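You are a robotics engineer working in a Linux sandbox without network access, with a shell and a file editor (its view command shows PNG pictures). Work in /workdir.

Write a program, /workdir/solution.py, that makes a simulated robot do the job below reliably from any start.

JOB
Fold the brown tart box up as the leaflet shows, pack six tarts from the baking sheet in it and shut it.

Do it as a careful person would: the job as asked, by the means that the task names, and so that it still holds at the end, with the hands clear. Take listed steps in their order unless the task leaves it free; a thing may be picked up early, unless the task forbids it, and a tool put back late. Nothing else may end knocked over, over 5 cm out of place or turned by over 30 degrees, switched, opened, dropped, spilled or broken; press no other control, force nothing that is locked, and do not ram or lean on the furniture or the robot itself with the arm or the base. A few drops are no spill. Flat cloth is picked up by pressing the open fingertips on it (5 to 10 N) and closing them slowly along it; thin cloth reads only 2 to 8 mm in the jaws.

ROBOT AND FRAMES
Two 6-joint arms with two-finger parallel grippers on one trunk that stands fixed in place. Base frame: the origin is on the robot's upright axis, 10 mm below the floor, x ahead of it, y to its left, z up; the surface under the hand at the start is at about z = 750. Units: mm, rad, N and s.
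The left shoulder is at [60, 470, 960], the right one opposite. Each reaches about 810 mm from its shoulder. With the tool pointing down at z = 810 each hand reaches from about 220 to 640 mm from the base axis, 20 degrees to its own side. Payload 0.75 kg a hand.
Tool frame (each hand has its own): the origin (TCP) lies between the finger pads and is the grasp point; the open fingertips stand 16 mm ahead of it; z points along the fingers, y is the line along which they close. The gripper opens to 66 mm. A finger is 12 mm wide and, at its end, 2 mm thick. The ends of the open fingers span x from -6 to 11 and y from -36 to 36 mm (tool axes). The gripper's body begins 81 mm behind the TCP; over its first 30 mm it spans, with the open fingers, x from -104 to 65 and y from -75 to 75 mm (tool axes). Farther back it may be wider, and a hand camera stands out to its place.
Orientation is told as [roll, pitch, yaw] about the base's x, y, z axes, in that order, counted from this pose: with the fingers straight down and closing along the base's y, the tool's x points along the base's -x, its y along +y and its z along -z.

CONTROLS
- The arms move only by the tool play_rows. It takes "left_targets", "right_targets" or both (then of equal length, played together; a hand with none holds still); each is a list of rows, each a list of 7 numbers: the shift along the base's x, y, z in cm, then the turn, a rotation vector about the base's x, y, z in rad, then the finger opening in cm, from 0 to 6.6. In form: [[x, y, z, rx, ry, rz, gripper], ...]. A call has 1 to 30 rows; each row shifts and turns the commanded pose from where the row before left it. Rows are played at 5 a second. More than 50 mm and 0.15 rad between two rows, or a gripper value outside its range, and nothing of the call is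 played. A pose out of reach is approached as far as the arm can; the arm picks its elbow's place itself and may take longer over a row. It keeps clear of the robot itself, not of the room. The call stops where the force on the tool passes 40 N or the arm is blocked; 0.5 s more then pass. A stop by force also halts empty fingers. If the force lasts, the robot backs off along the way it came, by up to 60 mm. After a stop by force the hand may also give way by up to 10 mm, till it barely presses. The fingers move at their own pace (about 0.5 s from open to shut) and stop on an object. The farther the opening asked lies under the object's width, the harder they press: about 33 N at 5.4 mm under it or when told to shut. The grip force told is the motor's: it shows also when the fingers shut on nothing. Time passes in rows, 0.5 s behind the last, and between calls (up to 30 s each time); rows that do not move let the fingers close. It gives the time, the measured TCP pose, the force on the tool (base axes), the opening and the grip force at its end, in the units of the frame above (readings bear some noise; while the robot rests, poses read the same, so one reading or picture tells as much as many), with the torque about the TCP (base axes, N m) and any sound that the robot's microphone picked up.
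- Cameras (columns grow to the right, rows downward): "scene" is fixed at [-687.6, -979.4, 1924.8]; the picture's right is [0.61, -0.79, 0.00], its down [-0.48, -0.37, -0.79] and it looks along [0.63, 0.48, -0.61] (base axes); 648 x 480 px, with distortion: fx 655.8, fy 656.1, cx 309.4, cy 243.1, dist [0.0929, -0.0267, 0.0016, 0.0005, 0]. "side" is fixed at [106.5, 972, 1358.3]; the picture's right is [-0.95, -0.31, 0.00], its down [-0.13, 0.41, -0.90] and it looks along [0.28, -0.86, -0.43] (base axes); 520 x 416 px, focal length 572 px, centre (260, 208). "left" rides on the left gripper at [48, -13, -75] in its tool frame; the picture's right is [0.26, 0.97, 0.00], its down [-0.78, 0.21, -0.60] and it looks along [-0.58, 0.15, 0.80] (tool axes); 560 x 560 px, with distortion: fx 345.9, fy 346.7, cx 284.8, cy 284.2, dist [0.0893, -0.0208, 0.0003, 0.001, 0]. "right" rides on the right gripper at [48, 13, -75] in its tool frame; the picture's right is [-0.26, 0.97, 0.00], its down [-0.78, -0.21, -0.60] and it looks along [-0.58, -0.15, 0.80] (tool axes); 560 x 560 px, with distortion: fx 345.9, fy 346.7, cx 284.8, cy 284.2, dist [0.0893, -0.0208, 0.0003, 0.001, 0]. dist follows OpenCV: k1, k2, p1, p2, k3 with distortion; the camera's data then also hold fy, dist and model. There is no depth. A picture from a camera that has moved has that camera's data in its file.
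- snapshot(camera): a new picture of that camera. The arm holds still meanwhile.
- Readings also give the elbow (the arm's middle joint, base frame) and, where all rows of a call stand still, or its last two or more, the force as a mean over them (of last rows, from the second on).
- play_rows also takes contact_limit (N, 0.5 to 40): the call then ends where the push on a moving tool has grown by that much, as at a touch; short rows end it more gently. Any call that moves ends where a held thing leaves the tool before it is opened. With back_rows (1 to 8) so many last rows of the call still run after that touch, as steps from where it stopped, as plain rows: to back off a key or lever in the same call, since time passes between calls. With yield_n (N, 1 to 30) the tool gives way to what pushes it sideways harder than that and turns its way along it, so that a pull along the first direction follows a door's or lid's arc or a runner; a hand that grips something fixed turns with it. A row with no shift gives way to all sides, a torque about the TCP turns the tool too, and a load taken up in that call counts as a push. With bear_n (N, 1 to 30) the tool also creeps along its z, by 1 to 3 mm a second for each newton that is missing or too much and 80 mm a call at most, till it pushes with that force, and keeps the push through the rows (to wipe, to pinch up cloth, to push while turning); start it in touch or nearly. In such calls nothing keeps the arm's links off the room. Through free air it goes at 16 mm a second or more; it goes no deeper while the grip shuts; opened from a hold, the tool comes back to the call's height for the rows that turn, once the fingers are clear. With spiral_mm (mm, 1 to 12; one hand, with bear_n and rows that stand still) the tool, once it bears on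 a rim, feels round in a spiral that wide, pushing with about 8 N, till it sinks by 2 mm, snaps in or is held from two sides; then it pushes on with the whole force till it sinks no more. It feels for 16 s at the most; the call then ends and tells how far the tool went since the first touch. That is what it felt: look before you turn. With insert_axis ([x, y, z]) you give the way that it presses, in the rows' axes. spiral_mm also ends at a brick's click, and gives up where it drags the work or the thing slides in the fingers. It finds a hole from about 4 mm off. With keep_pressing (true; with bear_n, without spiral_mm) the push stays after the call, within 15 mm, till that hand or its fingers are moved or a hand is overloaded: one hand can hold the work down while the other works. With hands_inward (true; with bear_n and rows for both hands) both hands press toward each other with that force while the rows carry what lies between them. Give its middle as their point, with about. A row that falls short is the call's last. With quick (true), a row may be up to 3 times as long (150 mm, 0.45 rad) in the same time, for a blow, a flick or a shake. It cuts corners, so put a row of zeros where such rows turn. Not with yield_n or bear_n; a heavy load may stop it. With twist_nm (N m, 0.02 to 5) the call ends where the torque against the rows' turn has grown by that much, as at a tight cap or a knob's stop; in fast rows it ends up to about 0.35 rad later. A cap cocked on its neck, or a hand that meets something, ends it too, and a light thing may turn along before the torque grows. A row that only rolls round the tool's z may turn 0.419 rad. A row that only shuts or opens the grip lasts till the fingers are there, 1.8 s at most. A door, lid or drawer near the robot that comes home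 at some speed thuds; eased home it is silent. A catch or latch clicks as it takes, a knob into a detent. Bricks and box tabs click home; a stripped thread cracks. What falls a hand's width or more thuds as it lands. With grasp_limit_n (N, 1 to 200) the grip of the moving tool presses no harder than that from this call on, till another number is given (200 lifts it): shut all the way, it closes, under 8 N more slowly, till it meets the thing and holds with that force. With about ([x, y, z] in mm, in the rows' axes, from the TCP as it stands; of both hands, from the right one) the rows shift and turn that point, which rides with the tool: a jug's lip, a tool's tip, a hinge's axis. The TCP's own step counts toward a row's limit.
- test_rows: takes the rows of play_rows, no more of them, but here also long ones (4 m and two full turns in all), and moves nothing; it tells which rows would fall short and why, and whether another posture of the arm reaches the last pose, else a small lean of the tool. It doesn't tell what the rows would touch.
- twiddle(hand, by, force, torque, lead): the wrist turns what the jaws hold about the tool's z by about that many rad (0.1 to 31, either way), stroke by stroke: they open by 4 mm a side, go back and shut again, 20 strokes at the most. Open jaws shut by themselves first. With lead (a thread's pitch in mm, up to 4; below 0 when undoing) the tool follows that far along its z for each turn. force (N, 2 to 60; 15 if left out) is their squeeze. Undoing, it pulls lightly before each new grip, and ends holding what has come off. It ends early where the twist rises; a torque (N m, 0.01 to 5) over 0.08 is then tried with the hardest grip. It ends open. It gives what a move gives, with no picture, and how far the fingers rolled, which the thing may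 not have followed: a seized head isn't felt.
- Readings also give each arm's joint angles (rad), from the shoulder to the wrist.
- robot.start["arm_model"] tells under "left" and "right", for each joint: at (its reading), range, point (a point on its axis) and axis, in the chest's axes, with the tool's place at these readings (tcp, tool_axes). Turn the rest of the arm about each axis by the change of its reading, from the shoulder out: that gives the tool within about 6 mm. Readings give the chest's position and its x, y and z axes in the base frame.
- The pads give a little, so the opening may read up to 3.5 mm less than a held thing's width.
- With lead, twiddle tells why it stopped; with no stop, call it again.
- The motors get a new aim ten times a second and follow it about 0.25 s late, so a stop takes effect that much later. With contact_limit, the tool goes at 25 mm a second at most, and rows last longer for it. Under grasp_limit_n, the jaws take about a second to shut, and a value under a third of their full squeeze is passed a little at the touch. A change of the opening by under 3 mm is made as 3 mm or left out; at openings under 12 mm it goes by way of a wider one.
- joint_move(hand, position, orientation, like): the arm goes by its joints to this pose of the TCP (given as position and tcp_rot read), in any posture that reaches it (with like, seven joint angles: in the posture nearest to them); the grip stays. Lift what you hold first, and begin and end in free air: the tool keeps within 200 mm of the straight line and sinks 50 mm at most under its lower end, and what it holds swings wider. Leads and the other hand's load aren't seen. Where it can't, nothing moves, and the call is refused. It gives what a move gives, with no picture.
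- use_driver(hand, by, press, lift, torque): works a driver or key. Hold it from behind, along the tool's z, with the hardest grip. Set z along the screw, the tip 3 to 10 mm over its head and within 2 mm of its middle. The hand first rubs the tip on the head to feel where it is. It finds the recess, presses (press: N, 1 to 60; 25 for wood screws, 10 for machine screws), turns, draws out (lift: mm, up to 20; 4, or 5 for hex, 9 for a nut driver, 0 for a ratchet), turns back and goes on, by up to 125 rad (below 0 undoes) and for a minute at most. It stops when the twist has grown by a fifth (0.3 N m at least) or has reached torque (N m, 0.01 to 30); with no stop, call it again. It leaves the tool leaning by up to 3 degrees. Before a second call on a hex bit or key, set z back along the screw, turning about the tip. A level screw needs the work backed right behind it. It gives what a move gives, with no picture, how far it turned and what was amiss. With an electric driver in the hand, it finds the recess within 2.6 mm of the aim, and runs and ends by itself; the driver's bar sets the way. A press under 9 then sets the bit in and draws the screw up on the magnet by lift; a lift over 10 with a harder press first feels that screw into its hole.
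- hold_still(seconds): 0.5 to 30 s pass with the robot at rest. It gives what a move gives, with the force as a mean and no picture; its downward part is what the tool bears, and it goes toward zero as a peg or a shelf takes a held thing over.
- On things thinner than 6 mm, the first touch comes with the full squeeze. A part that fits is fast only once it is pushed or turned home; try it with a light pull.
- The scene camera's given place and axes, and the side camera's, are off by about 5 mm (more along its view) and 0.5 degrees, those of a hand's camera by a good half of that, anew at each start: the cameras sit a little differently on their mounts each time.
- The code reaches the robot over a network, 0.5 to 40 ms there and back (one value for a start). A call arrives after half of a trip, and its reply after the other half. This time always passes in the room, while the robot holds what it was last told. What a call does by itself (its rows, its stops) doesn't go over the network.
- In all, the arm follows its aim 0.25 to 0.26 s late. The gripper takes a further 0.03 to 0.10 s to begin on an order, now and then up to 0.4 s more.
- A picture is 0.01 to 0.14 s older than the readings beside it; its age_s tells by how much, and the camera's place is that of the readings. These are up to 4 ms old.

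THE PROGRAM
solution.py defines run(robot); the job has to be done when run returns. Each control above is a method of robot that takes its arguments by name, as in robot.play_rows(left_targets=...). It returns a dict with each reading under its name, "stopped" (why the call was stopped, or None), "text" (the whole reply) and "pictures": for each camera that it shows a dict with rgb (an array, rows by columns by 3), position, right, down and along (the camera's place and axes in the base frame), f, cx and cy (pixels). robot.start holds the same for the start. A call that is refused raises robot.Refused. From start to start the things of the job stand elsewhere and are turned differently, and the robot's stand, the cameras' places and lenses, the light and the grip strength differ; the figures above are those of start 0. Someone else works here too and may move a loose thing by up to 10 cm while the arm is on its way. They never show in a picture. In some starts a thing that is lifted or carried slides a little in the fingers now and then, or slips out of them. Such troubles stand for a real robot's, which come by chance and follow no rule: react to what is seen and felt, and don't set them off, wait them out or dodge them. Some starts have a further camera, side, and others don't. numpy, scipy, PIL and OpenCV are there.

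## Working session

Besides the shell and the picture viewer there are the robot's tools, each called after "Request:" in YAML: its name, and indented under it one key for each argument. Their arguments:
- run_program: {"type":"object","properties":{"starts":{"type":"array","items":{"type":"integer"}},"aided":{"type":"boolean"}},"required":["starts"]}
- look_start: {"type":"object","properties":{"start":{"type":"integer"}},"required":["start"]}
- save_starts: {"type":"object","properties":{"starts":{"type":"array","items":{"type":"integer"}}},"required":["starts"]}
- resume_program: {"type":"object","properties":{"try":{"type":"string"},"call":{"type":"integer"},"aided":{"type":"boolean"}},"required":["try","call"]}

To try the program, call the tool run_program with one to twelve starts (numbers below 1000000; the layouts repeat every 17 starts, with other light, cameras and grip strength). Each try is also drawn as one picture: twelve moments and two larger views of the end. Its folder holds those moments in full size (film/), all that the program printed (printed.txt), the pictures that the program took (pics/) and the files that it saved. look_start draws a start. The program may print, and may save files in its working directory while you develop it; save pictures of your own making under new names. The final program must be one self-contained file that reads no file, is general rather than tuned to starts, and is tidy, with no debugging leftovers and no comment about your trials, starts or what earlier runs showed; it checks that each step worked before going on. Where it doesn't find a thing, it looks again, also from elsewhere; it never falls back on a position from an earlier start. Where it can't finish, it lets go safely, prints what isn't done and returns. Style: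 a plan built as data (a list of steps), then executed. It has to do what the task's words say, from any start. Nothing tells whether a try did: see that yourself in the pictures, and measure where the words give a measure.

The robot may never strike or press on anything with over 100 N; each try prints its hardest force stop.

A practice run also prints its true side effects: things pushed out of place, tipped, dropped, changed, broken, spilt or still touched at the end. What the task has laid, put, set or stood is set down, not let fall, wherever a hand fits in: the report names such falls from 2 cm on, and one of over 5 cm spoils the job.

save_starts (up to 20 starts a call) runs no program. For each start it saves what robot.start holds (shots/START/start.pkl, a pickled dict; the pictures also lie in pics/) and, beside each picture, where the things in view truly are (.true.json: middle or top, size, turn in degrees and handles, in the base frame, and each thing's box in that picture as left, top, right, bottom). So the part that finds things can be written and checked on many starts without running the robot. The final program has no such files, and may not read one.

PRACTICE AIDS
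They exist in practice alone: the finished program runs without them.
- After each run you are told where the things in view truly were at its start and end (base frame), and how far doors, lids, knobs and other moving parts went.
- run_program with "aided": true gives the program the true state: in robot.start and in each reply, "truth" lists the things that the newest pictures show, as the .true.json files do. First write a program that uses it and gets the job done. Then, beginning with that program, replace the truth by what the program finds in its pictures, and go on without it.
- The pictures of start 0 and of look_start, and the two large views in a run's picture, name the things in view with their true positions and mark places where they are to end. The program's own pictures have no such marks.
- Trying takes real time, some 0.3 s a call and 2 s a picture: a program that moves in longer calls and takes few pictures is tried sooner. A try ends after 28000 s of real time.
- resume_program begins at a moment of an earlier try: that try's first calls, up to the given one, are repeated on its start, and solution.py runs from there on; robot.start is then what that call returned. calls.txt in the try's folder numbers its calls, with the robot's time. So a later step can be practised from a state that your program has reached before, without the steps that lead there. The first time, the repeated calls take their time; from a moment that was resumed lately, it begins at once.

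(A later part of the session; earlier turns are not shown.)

View /tmp/m.png

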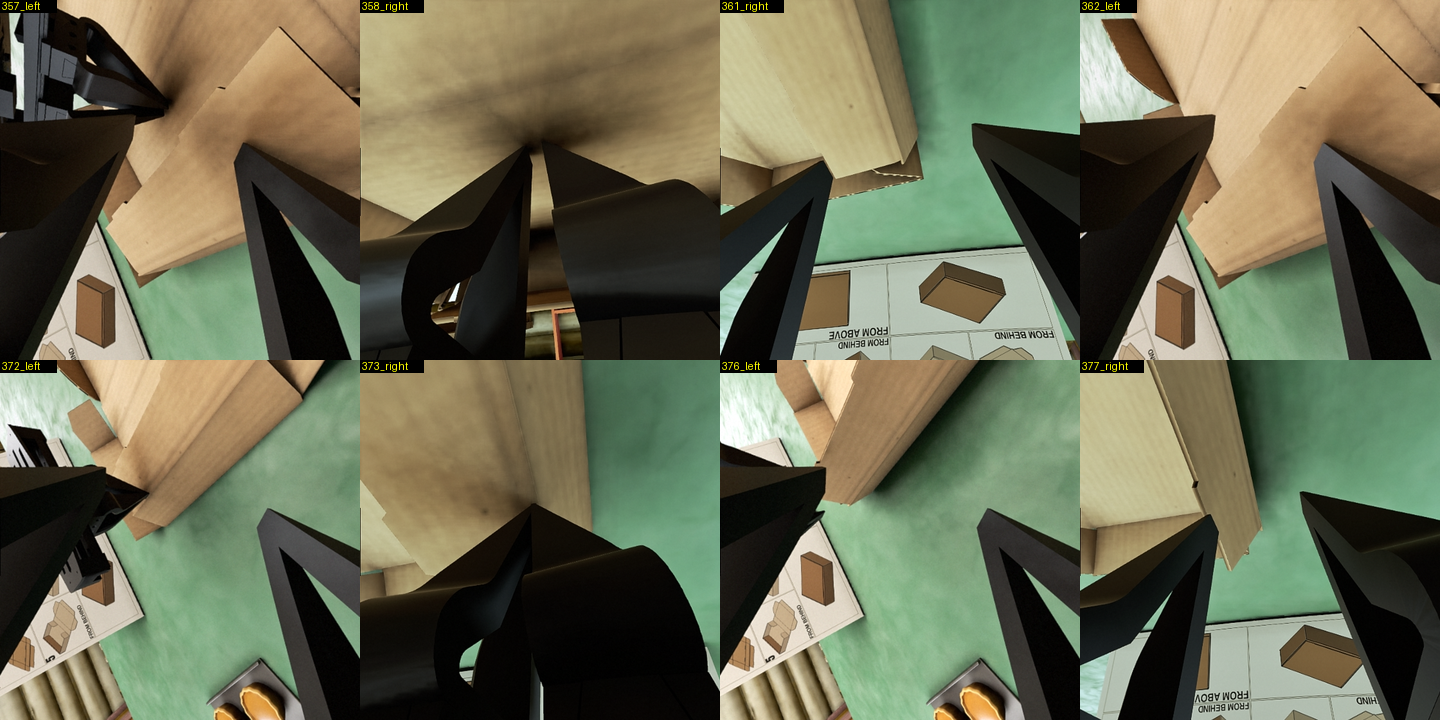

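```bash
cd /workdir; ls dev; cat dev/p_arm.py
```

```text
V.npy
ba.py
cal.py
cam.py
dry.py
e1.py
e10.py
e11.py
e12.py
e13.py
e14.py
e2.py
e3.py
e4.py
e5.py
e6.py
e7.py
e8.py
e9.py
fit0.py
fits12.pkl
fits13.pkl
fits5.pkl
fits7.pkl
half.json
hinges.py
kfit.py
kfit2.py
kin.py
last.sh
lib.py
lib0.py
lib1.py
lib2.py
mk.sh
mk2.sh
mkcal.py
mont.py
mosaic.npy
mosaic.py
p_arm.py
p_box.py
p_dev.py
p_fold.py
plot.py
sfit.py
sfit2.py
top.py
x1.py
x2.py
x3.py
x4.py
x5.py
x6.py
y1.py
import re
from dataclasses import dataclass, field, replace

import cv2
import numpy as np
from scipy.spatial.transform import Rotation

X, Y, Z = np.eye(3)
DOWN = np.diag([-1.0, 1.0, -1.0])
HANDS = ("left", "right")


class Failed(Exception):
    """A step could not be done."""


class Stopped(Exception):
    """The robot ended a move early."""


class Unreachable(Exception):
    """No posture of the arm gives the pose."""


def vec(*values):
    return np.array(values, float)


def cos(degrees):
    return np.cos(np.radians(degrees))


def sin(degrees):
    return np.sin(np.radians(degrees))


def heading(degrees):
    return vec(cos(degrees), sin(degrees), 0)


def spin(rotation_vector):
    return cv2.Rodrigues(np.asarray(rotation_vector, float))[0]


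def turn(axis, degrees):
    return spin(np.radians(degrees) * axis)


def rotation_vector(matrix):
    return Rotation.from_matrix(matrix).as_rotvec()


def tool(yaw, tilt=0.0, toward=0.0):
    """Tool axes: the hand camera looks toward `yaw`; the fingers lean by `tilt` to point toward `toward`."""
    return turn(heading(toward - 90), tilt) @ turn(Z, yaw) @ DOWN


@dataclass
class Pose:
    """The point between the fingertips, the tool axes, the opening, and a force to bear with at `lever` along y."""
    p: np.ndarray
    R: np.ndarray
    gap: float
    force: np.ndarray = field(default_factory=lambda: np.zeros(3))
    lever: float = 0.0

    def up(self, height, **changes):
        return replace(self, p=self.p + height * Z, force=np.zeros(3), **changes)


# ---------------------------------------------------------------- the arms

UPPER_ARM, FOREARM, WRIST_TO_TCP, TCP_TO_TIPS = vec(59.55, 0, 300), 300.0, 199.8, 16.0
JOINT_RANGE = np.array([[-3.05, 3.05], [-1.81, 1.22], [0.04, 3.1], [-3.05, 3.05], [-1.83, 2.19], [-3.05, 3.05]])
JOINT_STIFFNESS = vec(65, 330, 300, 15, 55, 15)
JOINT_FRICTION = vec(3.5, 12, 7, 15, 6, 15) / 1000
USUAL_POSTURE = vec(0, 0, 1, 0, 1, 0)


class Arm:
    """Kinematics of one arm, with its calibration and a model of its sag and friction."""

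    def __init__(self, name):
        self.name = name
        self.side = 1.0 if name == "right" else -1.0
        self.shoulder = vec(60, -470 * self.side, 960)
        self.offsets, self.shift = np.zeros(6), np.zeros(3)
        self.direction, self.travel = np.zeros(6), np.zeros(6)
        self.lag = np.c_[np.zeros(6), vec(0, 0.003, 0.002, 0.04, 0.02, 0), -JOINT_FRICTION, np.zeros(6)]
        spreads = ((0, 0), (0.002, 0.001), (0.004, 0.002), (0.03, 0.01), (0.02, 0.005), (0, 0))
        self.lag_covariance = np.array([np.diag([0.006, sag, 0.004, load]) ** 2 for sag, load in spreads])

    def links(self, q):
        """Points on the six joint axes, the axes, the TCP and the tool axes."""
        waist = spin(self.side * q[0] * Z)
        upper = waist @ spin(q[1] * Y)
        fore = upper @ spin(q[2] * Y)
        rolled = fore @ spin(self.side * q[3] * Z)
        R = rolled @ spin(q[4] * Y) @ spin(self.side * q[5] * Z)
        elbow = self.shoulder + upper @ UPPER_ARM
        wrist = elbow + FOREARM * fore[:, 2]
        points = np.array([self.shoulder, self.shoulder, elbow, wrist, wrist, wrist])
        axes = np.array([self.side * Z, waist[:, 1], waist[:, 1], self.side * fore[:, 2], rolled[:, 1],
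                         self.side * R[:, 2]])
        return points, axes, wrist + WRIST_TO_TCP * R[:, 2], R

    def joints(self, tcp, R, near):
        wrist = tcp - WRIST_TO_TCP * R[:, 2] - self.shoulder
        upper, crank = np.linalg.norm(UPPER_ARM), np.arctan2(UPPER_ARM[0], UPPER_ARM[2])
        cosine = (wrist @ wrist - upper ** 2 - FOREARM ** 2) / (2 * upper * FOREARM)
        if abs(cosine) > 1:
            raise Unreachable
        bend, waist = np.arccos(cosine), np.arctan2(wrist[1], wrist[0])
        shoulder = (np.arctan2(np.hypot(wrist[0], wrist[1]), wrist[2]) - crank
                    - np.arctan2(FOREARM * np.sin(bend), upper + FOREARM * cosine))
        M = (spin(waist * Z) @ spin((shoulder + bend + crank) * Y)).T @ R
        options = []
        for flip in (1, -1):
            q = vec(self.side * waist, shoulder, bend + crank,
                    self.side * np.arctan2(flip * M[1, 2], flip * M[0, 2]), flip * np.arccos(np.clip(M[2, 2], -1, 1)),
                    self.side * np.arctan2(flip * M[2, 1], -flip * M[2, 0]))
            if (q > JOINT_RANGE[:, 0]).all() and (q < JOINT_RANGE[:, 1]).all():
                options.append(q)
        if not options:
            raise Unreachable
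        return min(options, key=lambda q: np.abs(q - near) @ [1, 1, 1, 2, 1, 1])

    def solve(self, pose, near):
        """The joint readings at which the fingertips truly stand at the pose."""
        return self.joints(pose.p - TCP_TO_TIPS * pose.R[:, 2] - self.shift, pose.R, near) - self.offsets

    def tips(self, q=None):
        _, _, tcp, R = self.links((self.q if q is None else q) + self.offsets)
        return Pose(tcp + self.shift + TCP_TO_TIPS * R[:, 2], R, self.gap)

    def read(self, reply):
        q = np.array(reply[self.name + "_joint angles"])[[0, 1, 3, 4, 5, 6]]
        points, axes, tcp, _ = self.links(q)
        jacobian = np.cross(axes, tcp - points)[:3].T
        finer = np.linalg.lstsq(jacobian, reply[self.name + "_position"] - tcp, rcond=0.05)[0]
        self.q = q + np.r_[np.clip(finer, -0.001, 0.001), 0, 0, 0]
        self.gap = reply[self.name + "_finger_gap"]
        self.grip = reply[self.name + "_gripper_force"]
        self.force = np.array(reply[self.name + "_ft_force"])

    def lag_terms(self, q, direction):
        points, axes, _, R = self.links(q)
        shoulder, elbow, wrist = points[1:4]
        centres = np.array([0.3 * shoulder + 0.7 * elbow, 0.65 * elbow + 0.35 * wrist, 0.17 * elbow + 0.83 * wrist,
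                            wrist + R @ vec(0, 0, 47), wrist + R @ vec(10, 0, 105)])
        carried = np.triu(np.ones((6, 5)), -1) * vec(0.79, 0.32, 0.41, 0.115, 0.59)
        arms = carried @ centres - carried.sum(1)[:, None] * points
        weight = 9.81e-3 * (arms[:, 0] * axes[:, 1] - arms[:, 1] * axes[:, 0])
        return np.c_[np.ones(6), weight, direction, direction * (np.abs(weight) - [0, 6, 3, 0, 0, 0])]

    def command(self, q, pose):
        """The TCP pose to ask for, so that the soft joints come to q and bear with the pose's force."""
        step, self.planned = q - self.planned, q
        self.travel = np.where(step * self.direction >= 0, self.travel, 0) + np.abs(step)
        self.direction = np.clip(self.direction + step / 0.002, -1, 1)
        direction = self.direction.copy()
        if pose.force[2] < -3:
            direction[1] = 0.6 + 0.4 * direction[1]
        points, axes, tcp, R = self.links(q)
        torque = np.cross(axes, tcp + R @ vec(0, pose.lever, TCP_TO_TIPS) - points) @ pose.force / 1000
        self.asked = q - (self.lag_terms(q, direction) * self.lag).sum(1) + torque / JOINT_STIFFNESS
        return self.links(self.asked)[2:]

    def learn(self):
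        """Refine sag and friction from where a move through free air has come to rest."""
        for j, terms in enumerate(self.lag_terms(self.q, self.direction)):
            miss = self.q[j] - self.asked[j] - self.lag[j] @ terms
            if self.travel[j] > 0.03 and abs(miss) < 0.08:
                spread = self.lag_covariance[j] @ terms
                gain = spread / (terms @ spread + 0.002 ** 2)
                self.lag[j] += gain * miss
                self.lag_covariance[j] -= np.outer(gain, spread)

    def line(self, start, goal, q, speed):
        """Joint postures and poses, one for each row, along the straight way from start to goal."""
        swing = rotation_vector(goal.R @ start.R.T)
        rows = int(max(np.linalg.norm(goal.p - start.p), 100 * np.linalg.norm(swing), abs(goal.gap - start.gap) / 2,
                       np.linalg.norm(goal.force - start.force)) / speed) + 1
        path = []
        for t in np.arange(1, rows + 1) / rows:
            pose = Pose(start.p + t * (goal.p - start.p), spin(t * swing) @ start.R, start.gap + t * (goal.gap - start.gap),
                        start.force + t * (goal.force - start.force), start.lever + t * (goal.lever - start.lever))
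            before, q = q, self.solve(pose, q)
            parts = int(np.abs(q - before).max() / 0.15) + 1
            path += [(before + (q - before) * (k + 1) / parts, pose) for k in range(parts)]
        return path


class Mover:
    """Plays paths on the robot and keeps track of what each arm was last told."""

    def __init__(self, robot):
        self.robot = robot
        self.arms = {name: Arm(name) for name in HANDS}
        self.take(robot.start)

    def take(self, reply):
        self.reply = reply
        for arm in self.arms.values():
            arm.read(reply)

    def anchor(self, arm):
        """Make the commanded pose a known one, a little above where the hand is in free air."""
        tcp, R = arm.links(arm.q)[2:]
        arm.aim = (tcp + 15 * Z, R)
        self.take(self.robot.joint_move(hand=arm.name, position=arm.aim[0].tolist(),
                                        orientation=Rotation.from_matrix(R @ DOWN).as_euler("xyz").tolist(),
                                        like=np.insert(arm.q, 2, 0).tolist()))
        arm.planned, arm.goal, arm.anchored = arm.q, arm.tips(), True

    def play(self, arm, path, holding=False, **options):
        """Play the path; unless something is being carried, go on where the robot merely misses a thing in the jaws."""
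        rows, places = [], []
        for place, (q, pose) in enumerate(path):
            aim = arm.command(q, pose)
            shift, swing = aim[0] - arm.aim[0], rotation_vector(aim[1] @ arm.aim[1].T)
            parts = int(max(np.linalg.norm(shift) / 48, np.linalg.norm(swing) / 0.145)) + 1
            rows += [np.r_[shift / 10 / parts, swing / parts, np.clip(pose.gap, 0, 66) / 10].tolist()] * parts
            places += [place] * parts
            arm.aim, arm.goal = aim, pose
        for first in range(0, len(rows), 30):
            self.take(self.robot.play_rows(**{arm.name + "_targets": rows[first:first + 30]}, **options))
            reason = self.reply["stopped"] or ("the arm fell short" if "out of reach" in self.reply["text"] else "")
            if reason:
                arm.planned, arm.goal, arm.anchored, arm.direction = arm.q, arm.tips(), False, np.zeros(6)
                arm.aim = arm.command(arm.q, arm.goal)
                if holding or "left the tool" not in reason:
                    raise Stopped(reason)
                row = re.search(r"in row (\d+)", self.reply["text"])
                done = min(first + (int(row.group(1)) if row else 30), len(rows))
                return self.play(arm, path[min(places[done - 1] + 1, len(path) - 1):], **options)

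    def glide(self, arm, *poses, speed=6, **options):
        """Go through the poses in straight lines, by `speed` mm a row."""
        path, start = [(arm.planned, None)], arm.goal
        for pose in poses:
            path += arm.line(start, pose, path[-1][0], speed)
            start = pose
        self.play(arm, path[1:], **options)

    def swing(self, arm, pose, q=None):
        """Go to the pose through free air by the joints."""
        start, q = arm.planned, arm.solve(pose, USUAL_POSTURE) if q is None else q
        rows = int(max(np.abs(q - start).max() / 0.13, np.linalg.norm(arm.goal.p - pose.p) / 35)) + 1
        shares = np.r_[np.arange(1, rows) / rows, 1 - 0.3 / rows, 1]
        self.play(arm, [(start + t * (q - start), pose) for t in shares])
        arm.learn()

    def grip(self, arm, gap, limit=200):
        self.play(arm, [(arm.planned, replace(arm.goal, gap=gap))] * 2, grasp_limit_n=limit)
```

```bash
cd /workdir; cat dev/p_box.py dev/p_fold.py dev/p_dev.py
```

```text
# ---------------------------------------------------------------- the box

CARD = 3.0


@dataclass
class Panel:
    """A face of the flat blank: the face it hangs on, a point of that crease, the way out from it, its outline."""
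    parent: str
    crease: tuple
    outward: float
    outline: list

    @property
    def length(self):
        return max((np.array(self.outline) - self.crease) @ heading(self.outward)[:2])


def mirrored(points):
    return [(-x, y) for x, y in reversed(points)]


def blank():
    """The faces in the box's frame: x toward the far side, y toward the front, origin under the floor's middle."""
    def both(half):
        return half + mirrored(half)

    panels = {
        "floor": Panel("", (0, 0), 0, both([(106.4, -81.6), (106.4, 81.6)])),
        "front wall": Panel("floor", (0, 81.6), 90, both([(108, 81.6), (108, 132.7)])),
        "wall top": Panel("front wall", (0, 132.7), 90, both([(104.2, 132.7), (103.8, 139.4)])),
        "inner wall": Panel("wall top", (0, 139.4), 90, both([(103.8, 139.4), (101.1, 186.8)])),
        "back wall": Panel("floor", (0, -81.6), -90, both([(106.5, -132.6), (106.5, -81.6)])),
        "lid": Panel("back wall", (0, -132.6), -90, both([(102.2, -285.6), (102.2, -132.6)])),
        "flap": Panel("lid", (0, -285.6), -90, both([(85.6, -328), (97.3, -285.6)])),
    }
    for name, sign in (("far", 1), ("near", -1)):
        def place(points):
            return points if sign > 0 else mirrored(points)

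        ear = [(109.5, 78.2), (155.6, 78.2), (155.6, 116.5), (145.8, 136.1), (109.5, 136.1)]
        wing = [(102.2, -278.8), (145, -262), (145, -186), (136, -168.3), (125.2, -152.3), (112.9, -141.4), (102.2, -138.4)]
        side = [(106.4, -78.2), (157.6, -78.2), (157.6, 78.2), (106.4, 78.2)]
        panels[name + " side"] = Panel("floor", (106.4 * sign, 0), 90 - 90 * sign, place(side))
        panels[name + " front ear"] = Panel(name + " side", (106.4 * sign, 78.2), 90, place(ear))
        panels[name + " back ear"] = Panel(name + " side", (106.4 * sign, -78.2), -90,
                                           place([(x, -y) for x, y in reversed(ear)]))
        panels[name + " wing"] = Panel("lid", (102.2 * sign, -224), 90 - 90 * sign, place(wing))
    return panels


PANELS = blank()


@dataclass
class Box:
    """Where the box is, and how far each crease is folded, in degrees."""
    origin: np.ndarray
    yaw: float
    angles: dict = field(default_factory=lambda: dict.fromkeys(PANELS, 0.0))

    def place(self, pose):
        """The pose, given in the box's frame, in the base frame."""
        R = turn(Z, self.yaw)
        return replace(pose, p=self.origin + R @ pose.p, R=R @ pose.R, force=R @ pose.force)

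    def local(self, point):
        return (point - self.origin) @ turn(Z, self.yaw)

    def frames(self):
        """For each face, the rotation and shift that take its flat coordinates to the base frame."""
        frames = {"floor": (turn(Z, self.yaw), self.origin)}
        for name, panel in PANELS.items():
            if panel.parent:
                R, t = frames[panel.parent]
                fold, pivot = turn(heading(panel.outward - 90), self.angles[name]), vec(*panel.crease, CARD / 2)
                frames[name] = (R @ fold, t + R @ (pivot - fold @ pivot))
        return frames


TOE_IN, START_TILT, MOST_TILT, SLIDING, PUSH_RADIUS = 5.5, -3.0, 45.0, 60.0, 24.0


class Stroke:
    """One finger bears on the card inside a crease; the other takes the face's edge up and over as the hand leans in."""

    def __init__(self, crease, outward, length, yaw, start, inside, lean=0.0):
        self.crease, self.outward, self.length, self.yaw = vec(*crease, 0), outward, length, yaw
        self.start, self.inside, self.lean = start, inside, lean

    def edge(self, angle, tilt):
        """The face's outer edge from the bearing fingertip: across the jaws, and up along the fingers."""
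        out = self.inside + self.length * cos(angle) + CARD / 2 * sin(angle)
        high = self.length * sin(angle) - CARD / 2 * (1 + cos(angle)) - 2 * sin(max(tilt, 0))
        return out * cos(tilt) + high * sin(tilt), high * cos(tilt) - out * sin(tilt)

    def gap(self, angle, tilt):
        if angle < 90 + tilt - TOE_IN:
            across, along = self.edge(angle, tilt)
            return across - along * sin(TOE_IN)
        high = CARD / 2 + 2 * sin(max(tilt, 0))
        return (CARD / 2 + self.inside * sin(angle) + high * cos(angle)) / sin(angle - tilt)

    def pose(self, tilt, gap, press=0.0, squeeze=0.0):
        R, out = tool(self.yaw, tilt, self.outward), heading(self.outward)
        sign = np.sign(R[:, 1] @ out)
        tip = self.crease - self.inside * out + (CARD - 0.3 + 2 * sin(max(tilt, 0))) * Z
        tip, R = tip - 6 * abs(sin(self.lean)) * R[:, 2], R @ turn(Y, -self.lean)
        leaning = tilt > START_TILT
        return Pose(tip + sign * R[:, 1] * gap / 2, R, gap - squeeze, -press * (Z + 0.15 * leaning * out),
                    -sign * gap / 2 * leaning)

    def lifting(self):
        """Pairs of fold angle and tilt at which the edge stays put on the pad."""
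        held, pairs = self.edge(self.start, START_TILT)[1], [(self.start, START_TILT)]
        tilts = np.arange(START_TILT, 90, 0.25)
        while pairs[-1][0] - pairs[-1][1] < SLIDING:
            angle = pairs[-1][0] + 6
            tilt = min(tilts, key=lambda t: abs(self.edge(angle, t)[1] - held))
            if tilt > MOST_TILT:
                break
            pairs.append((angle, tilt))
        return pairs

    def closing(self, goal):
        """The pairs that follow once the edge can slide on the pad; at last the fingertip pushes the face."""
        first, leaning = self.lifting()[-1]
        pairs = []
        for angle in np.linspace(first, goal, int((goal - first) / 6) + 2)[1:] if first - leaning >= SLIDING else []:
            upright = max(angle, 90)
            tilt = np.degrees(np.arctan2(PUSH_RADIUS * sin(upright) - CARD / 2 * (1 + cos(upright)) + 2,
                                         self.inside + PUSH_RADIUS * cos(upright)))
            share = min(1, (angle - first) / min(30, goal - first))
            pairs.append((angle, leaning + share * (min(tilt, MOST_TILT) - leaning)))
        return pairs


# ---------------------------------------------------------------- DEV ONLY
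import os, pickle, time
np.set_printoptions(precision=2, suppress=True, linewidth=200)
class Logger:
    def __init__(s,robot):
        s._r=robot; s.start=robot.start; s.Refused=robot.Refused; s._f=open('log.pkl','wb'); s.n=0; s.truth={}; s._put('start',{},robot.start)
    def _put(s,name,kw,o):
        for t in o.get('truth',[]): s.truth[short(t['name'])]=t
        for l in o['text'].split('\n') if name not in ('start','snapshot') else []:
            if not l.startswith(('left_','right_','clock','chest','right joints','left joints','stops so')): print(f'#{s.n} TEXT',l[:150])
        e={k:v for k,v in o.items() if k!='pictures'}
        e['pictures']={c:{**p,'rgb':cv2.imencode('.png',p['rgb'])[1]} for c,p in o.get('pictures',{}).items()}
        pickle.dump((name,kw,e),s._f); s._f.flush()
    def __getattr__(s,name):
        def f(**kw):
            s.n+=1
            o=getattr(s._r,name)(**kw); s._put(name,kw,o); return o
        return f
    def state(s):
        if 'floor' not in s.truth: return ''
        b=s.truth['floor']; now={k:round(t['now']) for k,t in s.truth.items() if 'now' in t}; now['box']=(*b['centre'],round((b['yaw'])%360-180),b['tilt']); old=s.__dict__.get('old',{}); s.old=now
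        return ' '.join(f"{ {'front wall':'c1','wall top':'c2','inner wall':'c3','back wall':'c4'}.get(k) or (''.join(w[0] for w in k.split()).upper() if ' ' in k else k)}={v}" for k,v in now.items() if old.get(k,0)!=v).replace('FW=','FW=')
def short(n):
    if not n.startswith('brown'): return n
    return n[15:].replace('left','far').replace('right','near').replace('lid ','') or 'floor'
_dbg=open('dbg.txt','w') if os.path.exists('printed.txt') else None
if _dbg:
    def print(*a): _dbg.write(' '.join(map(str,a))+'\n'); _dbg.flush()
def true_box(T,z):
    b=T['floor']; box=Box(vec(*b['centre'][:2],z),b['yaw']%360-180)
    for k in PANELS: box.angles[k]=T.get(k,{}).get('now',0.0)
    return box
class Lab(Mover):
    def __init__(s,robot):
        super().__init__(Logger(robot)); s.L,s.R=s.arms['left'],s.arms['right']
        for a in s.arms.values(): c=np.array(CAL[KEY][a.name]); a.offsets,a.shift=c[:6],c[6:9]; s.anchor(a)
        s.look()
    def look(s,*cams):
        for c in cams: s.robot.snapshot(camera=c)
        s.box=true_box(s.robot.truth,TZ)
        if cams: print(f'#{s.robot.n} look',s.robot.state())
    def warm(s,a):
        for p,y,t in (((380,-250,200),0,10),((450,-380,140),30,25),((330,-180,230),-20,0),((360,-300,180),10,15)):
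            s.swing(a,Pose(vec(p[0],p[1]*a.side,TZ+p[2]),tool(y*a.side,t,90*a.side),66))
    def go(s,a,*poses,tag='',**k):
        try: s.glide(a,*[s.box.place(p) for p in poses],**k)
        except Stopped: tag=f'{tag} STOPPED'
        if tag is not None: s.show(a,tag)
    def fly(s,a,pose,q=None):
        if not a.anchored: s.anchor(a)
        s.swing(a,s.box.place(pose),q)
    def show(s,a,tag=''):
        t=a.tips(); R=turn(Z,s.box.yaw)
        print(f"#{s.robot.n} {a.name[0]} {tag}",s.box.local(t.p).round(1),'e',((t.p-a.goal.p)@R).round(1),'F',(a.force@R).round(),f'g {a.gap}/{a.goal.gap:.0f} {a.grip}',s.robot.state())
```

```bash
cd /workdir; cat dev/y1.py dev/x3.py dev/x4.py dev/x5.py dev/x6.py dev/mk2.sh dev/last.sh dev/dry.py
```

```text
KEY=398; TZ=739.0
def stroke(m,c,out,L,yaw,start,goal,inside=26,lean=0,press=None):
    a=m.R; first=start<12; press=press or (19 if first else 14); reach=L*cos(start)+1.5*sin(start)+5; tuck=min(L*sin(start)*.148+3.5,L*sin(start)*.5); reach-=tuck
    d=min(16 if first else inside,65.5-reach); k=Stroke(c,out,L,yaw,start,d,lean); G=d+reach
    p=k.pose(START_TILT,G); w=replace(p,p=p.p+tuck*heading(out)); m.fly(a,w.up(75)); m.go(a,w.up(max(7,L*sin(start)*.5)),speed=10,tag=None)
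    m.go(a,p.up(2),p,replace(p,force=-6*Z),speed=3,tag=f'down {d:.0f}')
    def at(t,share,gap): q=k.pose(t,g,press); return replace(q,lever=q.lever*share,gap=gap)
    if start<45:
        k.inside-=2; k.crease=k.crease-heading(out)*1; g=k.gap(start,START_TILT); C=k.lifting()
        m.go(a,k.pose(START_TILT,g,6),k.pose(START_TILT,g,6),at(-2.9,.3,g),speed=4,tag=None,grasp_limit_n=9)
        sl=9 if first else 6
        m.go(a,at(-2.8,.5,g-sl),at(-2.6,.7,g-sl),at(-2.3,.9,g-sl),at(-1.5,1,g-sl),at(0,1,g-sl),*[k.pose(t,k.gap(f,t),press-t/12,sl*np.clip((SLIDING-f+t)/25,0,1)) for f,t in C[1:]],speed=15,tag=str(np.round(C[-1])),grasp_limit_n=9 if first else 7)
        C2=k.closing(goal); C+=C2
    else:
        C=k.lifting()[1:]+k.closing(goal); C2=C; m.go(a,k.pose(-2.9,G,press),speed=4,tag=None)
    if C2: m.go(a,*[k.pose(t,k.gap(f,t),press-3) for f,t in C2],speed=7,tag=str(np.round(C[-1])),grasp_limit_n=200)
    f,t=C[-1]
    back=[k.pose(u,k.gap(h,u),8) for h,u in C[::-2] if 110<h<f-5] if f>145 else [k.pose(t,min(66,k.gap(f,t)+12),8)]; t=max(t,30)
    m.go(a,*back,k.pose(t*.5,66,5),k.pose(t*.4,66).up(10),k.pose(0,66).up(75),speed=12,tag='free',grasp_limit_n=200); m.look()
    return f
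def inner(m,n=1):
    for i in range(n):
        m.fly(m.R,Pose(vec(-20,120,120),tool(0),66)); m.look('right'); A=m.box.angles; t=A['wall top']+A['inner wall']; print('-- inner',t)
        stroke(m,vec(-20,132.7),90,54.1,0,t*.94,80)
def fold(m,name,along,yaw,goal,inside=26,lean=0):
    P=PANELS[name]; c=vec(*P.crease)+along*heading(P.outward+90)[:2]
    m.fly(m.R,Pose(vec(*c,150),tool(yaw),66)); m.look('right')
    for i in range(6):
        print('--',name,m.box.angles[name])
        if stroke(m,c,P.outward,P.length,yaw,m.box.angles[name],goal,inside,lean)>goal-3: break
def hold(m,name,along,rho,yaw,gap=30,angle=None):
    P=PANELS[name]; f=m.box.angles[name] if angle is None else angle
    return Pose(vec(*P.crease,1.5)+along*heading(P.outward+90)+rho*(cos(f)*heading(P.outward)+sin(f)*Z),tool(yaw,f-90,P.outward),gap)
def carry(m,name,x,y,yaw):
    a=m.R; p=hold(m,name,0,22,90,45,85); m.fly(a,p.up(60)); m.go(a,replace(p,p=p.p-35*p.R[:,2]),p,speed=8,tag='at'); m.grip(a,0,20); p=replace(p,gap=0)
    m.box=Box(vec(x,y,TZ),yaw,m.box.angles); m.go(a,p,speed=10,tag='moved'); m.grip(a,45); p=replace(p,gap=45); m.go(a,replace(p,p=p.p-60*p.R[:,2]),speed=15,tag='off'); m.look()

def ear(m,name,A=(27,-33),end=133,lean=0,press=14,flip=False):
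    a=m.R; sx=1 if 'far' in name else -1; sy=1 if 'front' in name else -1; H=vec(*PANELS[name].crease,0); ea,eb=-sx*X,sy*Y
    Lr=turn(Y,sx*lean); tipA=H+A[0]*ea+A[1]*eb+3*Z; A=vec(*A)
    def pose(d,gap,press=0):
        v=sin(d)*ea+cos(d)*eb; o=np.degrees(np.arctan2(v[1],v[0])); R=Lr@tool(o+sg*90,6+lean*max(0,-sin(d)),o); s=np.sign(R[:,1]@v)
        return Pose(tipA+s*R[:,1]*gap/2,R,gap,-press*Z,-s*gap/2)
    v=sin(-18)*ea+cos(-18)*eb; mid=np.degrees(np.arctan2(v[1],v[0])); w=m.box.place(Pose(H,np.eye(3),0)).p-a.shoulder; az=np.degrees(np.arctan2(w[1],w[0]))
    sg=max((1,-1),key=lambda s:cos(mid+s*90+m.box.yaw-az))
    path=[(-80,66),(-25,64),(-5,52),(12,38),(28,22),(end-90,9)]
    p=pose(*path[0]); m.fly(a,p.up(130)); m.look('right'); m.go(a,p.up(60),p.up(6),speed=10,tag=None); m.go(a,p,pose(*path[0],press),speed=3,tag='down')
    fine=lambda P:[pose(*(np.array(P[i])*(1-u)+np.array(P[i+1])*u),press) for i in range(len(P)-1) for u in (.34,.67,1)]
    m.go(a,*fine(path[:4]),speed=9,tag='half'); m.go(a,*fine(path[3:]),speed=9,tag='end')
    q=pose(20,45); m.go(a,pose(30,35,press/2),q.up(6),q.up(130),speed=12,tag='free'); m.look('right')
def chain(c1,c2,c3):
    d=lambda f:vec(0,cos(f),sin(f)); p2=vec(0,81.6,1.5)+51.1*d(c1); p3=p2+6.7*d(c1+c2); return p2,p3,p3+47.4*d(c1+c2+c3),d
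def press_floor(m,a,x,y,yaw,tilt,toward,press=20):
    p=Pose(vec(x,y,3+6*sin(tilt)),tool(yaw,tilt,toward),8); m.fly(a,p.up(90)); m.go(a,p.up(6),speed=12,tag=None); m.go(a,p,replace(p,force=-press*Z),speed=4,tag='hold'); return p
def spatula(x,c,s,tilt,gap=66,yaw=0):
    _,_,E,d=chain(*c); f=sum(c); R=turn(Z,25*np.clip((c[0]-35)/45,0,1))@tool(yaw,tilt,-90); sg=np.sign(R[1,1]); tip=E+1.5*d(f-90)-s*d(max(f,90-tilt-5.5))+x*X
    return Pose(tip-sg*R[:,1]*gap/2,R,gap)

def straddle(x,c,s,gap,tilt=0,yaw=0):
    _,_,E,d=chain(*c); f=sum(c); R=tool(yaw,tilt,90); sg=np.sign(R[1,1]); tip=E+1.5*d(f-90)-s*d(f)+x*X
    if gap is None: gap=83.1-tip[1]-(52-tip[2])*.096+1
    return Pose(tip+sg*R[:,1]*gap/2,R,gap)
KEY=398; TZ=739.0
def lift(m,name,along,yaw,press,limit,speed,L=None,crease=None,top=40):
    a=m.R; P=PANELS[name]; c=vec(*(crease or P.crease))+along*heading(P.outward+90)[:2]; L=L or P.length; out=P.outward; start=m.box.angles[name]
    print('--',name,round(start),'press',press,'limit',limit,'speed',speed)
    d=min(12,59-L); k=Stroke(c,out,L,yaw,start,d); g=k.gap(start,START_TILT); G=min(66,g+8)
    p=replace(k.pose(START_TILT,g),gap=G); m.fly(a,p.up(60)); m.go(a,p.up(8),tag=None)
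    m.go(a,p,replace(p,force=-6*Z),speed=3,tag='down')
    e=(a.tips().p-a.goal.p)@turn(Z,m.box.yaw)@heading(out)
    k.crease=k.crease-heading(out)*1.5
    def at(t,share,gap): q=k.pose(t,g,press); return replace(q,lever=q.lever*share,gap=gap)
    m.go(a,k.pose(START_TILT,g,6),k.pose(START_TILT,g,6),at(-2.9,.3,g),speed=4,tag=f'close {g:.1f}',grasp_limit_n=limit)
    C=[c for c in k.course(140) if c[1]<=top]
    m.go(a,at(-2.8,.5,g-9),at(-2.6,.7,g-9),at(-2.3,.9,g-9),at(-1.5,1,g-9),at(0,1,g-9),*[k.pose(t,k.gap(f,t),press-t/12,9) for f,t in C],speed=speed,tag=str(np.round(C[-1])),grasp_limit_n=limit)
    f,t=C[-1]
    m.go(a,k.pose(t,k.gap(f,t),5),k.pose(t*.5,66,2),k.pose(t*.4,66).up(10),k.pose(0,66).up(60),speed=12,tag='free',grasp_limit_n=200); m.look()
    return m.box.angles[name]>3
def run(robot):
    m=Lab(robot); m.warm(m.R)
    for name,al,yaw in (('far side',-20,90),('far wing',0,90),('flap',0,0),('near wing',0,90),('near side',0,90)):
        c=PANELS[name].crease; m.fly(m.R,Pose(vec(*c,150)*[1,.8,1],tool(yaw),66)); m.look('right')
        for v in ((19,9,15),(19,11,15),(19,7,15)):
            if lift(m,name,al-40*(name=='wall top'),yaw,*v,L=54.1 if name=='wall top' else None) if name!='wall top' else lift(m,name,-20,yaw,*v,L=54.1): break
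    m.look('right','scene')
def run(robot):
    m=Lab(robot); m.warm(m.R)
    fold(m,'near side',0,90,140)
    fold(m,'near wing',0,90,180)
    fold(m,'far wing',0,90,180)
    fold(m,'flap',0,0,180)
    m.fly(m.R,Pose(vec(0,0,150),tool(90),66)); m.look('right')
    if m.box.angles['near side']<55: return
    carry(m,'near side',400,-300,0)
    fold(m,'far side',0,90,140)
    m.look('right','scene')
def run(robot):
    m=Lab(robot); m.warm(m.R)
    m.fly(m.R,Pose(vec(0,0,150),tool(90),66)); m.look('right')
    carry(m,'far side',405,-205,0)
    for n in ('far front ear','near front ear','far back ear','near back ear'): print('--',n); ear(m,n)
    fold(m,'near wing',0,90,176,48)
    fold(m,'far wing',0,90,176,48,-20)
    fold(m,'flap',0,0,176,48)
    m.fly(m.R,Pose(vec(0,0,150),tool(90),66)); m.look('right')
    carry(m,'far side',405,-235,0)
    inner(m,2)
    m.look('right','scene')
def run(robot):
    m=Lab(robot); m.warm(m.R); m.warm(m.L)
    m.fly(m.R,Pose(vec(0,0,150),tool(90),66)); m.look('right')
    h=press_floor(m,m.R,10,-45,90,25,90)
    a=m.L; x=-70; p=spatula(x,(0,18,-1),19,45)
    m.fly(a,replace(p,p=p.p+vec(0,25,70))); m.look('left'); m.go(a,replace(p,p=p.p+vec(0,25,0)),p,speed=6,tag='under')
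    m.go(a,*[spatula(x,(c,32,8),s,45,g) for c,s,g in ((10,18,66),(20,17,66),(30,16,60),(40,15,52),(50,14,45))],speed=7,tag='50')
    for C in (((58,37,10),(65,42,13)),((72,48,14),(78,55,14)),((84,62,14),(88,70,14)),((92,85,14),)):
        m.go(a,*[spatula(x,c,14,45,45) for c in C],speed=5,tag=str(C[-1]))
    m.look('left','right')
    m.go(m.R,h.up(0),h.up(130),speed=12,tag='off'); b=m.R; x=62
    q=straddle(x,(88,85,14),14,66); m.fly(b,q.up(70)); m.look('right','left'); c=[m.box.angles[k] for k in ('front wall','wall top','inner wall')]; c=c if sum(c)>30 else (88,85,14)
    m.go(b,straddle(x,c,14,66).up(5),straddle(x,(c[0],c[1],c[2]+15),14,60),speed=6,tag='on')
    g=a.goal; m.glide(a,replace(g,p=g.p+vec(0,80,30)),replace(g,p=g.p+vec(0,140,90),gap=66),speed=12); m.show(a,'away')
    for C in ((88,90,35),(89,90,50),(90,90,65),(90,90,78),(90,90,90)):
        m.go(b,straddle(x,C,14,None),speed=4,tag=str(C))
    m.grip(b,0); m.show(b,'pinch'); m.look('left','right'); m.grip(b,40); m.show(b,'open'); m.glide(b,b.goal.up(100),speed=15)
    m.look('left','right','scene')
cd /workdir/dev; cat p_arm.py p_box.py cal.py p_dev.py p_fold.py "$@" > ../solution.py
cd /workdir; date; cat $(ls -d runs/* | tail -1)/dbg.txt | tr -s ' ' | sed 's/\.0,/,/g; s/\.0\]/]/g; s/\. / /g; s/\.\]/]/g; s/\[ /[/g'
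"""dry run of solution.py on an ideal robot with the truth of a saved start: catches reach errors and near hands"""
import sys,pickle,os,runpy,numpy as np
sys.path.insert(0,'/workdir/dev')
from cam import truth
from scipy.spatial.transform import Rotation as Rot
from scipy.spatial import cKDTree
R0=np.diag([-1.,1,-1])
def box(x,y,z,d=10):
    g=[np.linspace(a,b,int(abs(b-a)/d)+2) for a,b in (x,y,z)]; return np.stack(np.meshgrid(*g),-1).reshape(-1,3)
BODY=np.r_[box((-30,30),(-75,75),(-135,-81)),box((-106,-30),(-22,22),(-135,-88)),box((30,65),(-25,25),(-95,-68)),box((-30,30),(-32,32),(-230,-135))]
def TR(n):
    if len(sys.argv)<3: return truth(n)
    from cam import readlog
    T={}
    for _,_,o in readlog(sys.argv[2])[:int(sys.argv[3])+1 if len(sys.argv)>3 else None]:
        for t in o.get('truth',[]): T[t['name']]=t
    return list(T.values())
class Fake:
    class Refused(Exception): pass
    def __init__(s,n):
        s.start=pickle.load(open(f'/workdir/shots/{n}/start.pkl','rb')); s.start["truth"]=TR(n); s.n=0; s.t=0; s.slab=s.sing=1e9
        s.p={h:[np.array(s.start[h+'_position']),Rot.from_euler('xyz',s.start[h+'_tcp_rot']).as_matrix()@R0,66] for h in ('left','right')}
        s.q={h:np.array(s.start[h+'_joint angles'])[[0,1,3,4,5,6]] for h in s.p}
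    def out(s):
        o=dict(s.start); o['text']=''; o['stopped']=None; s.n+=1; o['clock']=s.t
        for h,(p,R,g) in s.p.items():
            o[h+'_position']=list(p); o[h+'_tcp_rot']=list(Rot.from_matrix(R@R0).as_euler('xyz')); o[h+'_finger_gap']=g; o[h+'_joint angles']=list(np.insert(s.q[h],2,0))
        return o
    def step(s):
        P=[]
        for h,(p,R,g) in s.p.items():
            s.q[h]=M['Arm'](h).joints(p,R,s.q[h]); P.append(p+BODY@R.T); s.slab=min(s.slab,np.maximum(P[-1][:,0]-165,P[-1][:,2]-842).min()); s.sing=min(s.sing,abs(s.q[h][4]))
        return cKDTree(P[0]).query(P[1])[0].min()
    def play_rows(s,**k):
        d=s.slab=s.sing=1e9
        for i in range(len(k.get('left_targets') or k['right_targets'])):
            for h in s.p:
                if h+'_targets' in k:
                    r=np.array(k[h+'_targets'][i]); a=s.p[h]; a[0]=a[0]+10*r[:3]; a[1]=Rot.from_rotvec(r[3:6]).as_matrix()@a[1]; a[2]=10*r[6]
                    assert 0<=r[6]<=6.6,r
            d=min(d,s.step()); s.t+=.2
        s.t+=.5
        if d<25: print('call',s.n+1,'hands',round(d),'mm apart')
        if s.slab<0 or s.sing<.15: print('call',s.n+1,'slab',round(s.slab),'pitch',round(s.sing,2))
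        return s.out()
    def joint_move(s,hand,position,orientation,**k):
        s.p[hand][:2]=np.array(position),Rot.from_euler('xyz',orientation).as_matrix()@R0; s.step(); return s.out()
    def snapshot(s,**k): return s.out()
    def hold_still(s,**k): return s.out()
os.makedirs('/tmp/dry',exist_ok=True); os.chdir('/tmp/dry'); open('printed.txt','w')
M=runpy.run_path('/workdir/solution.py'); f=Fake(int(sys.argv[1])); M['run'](f); print('ok',f.n,'calls',round(f.t),'s')
```

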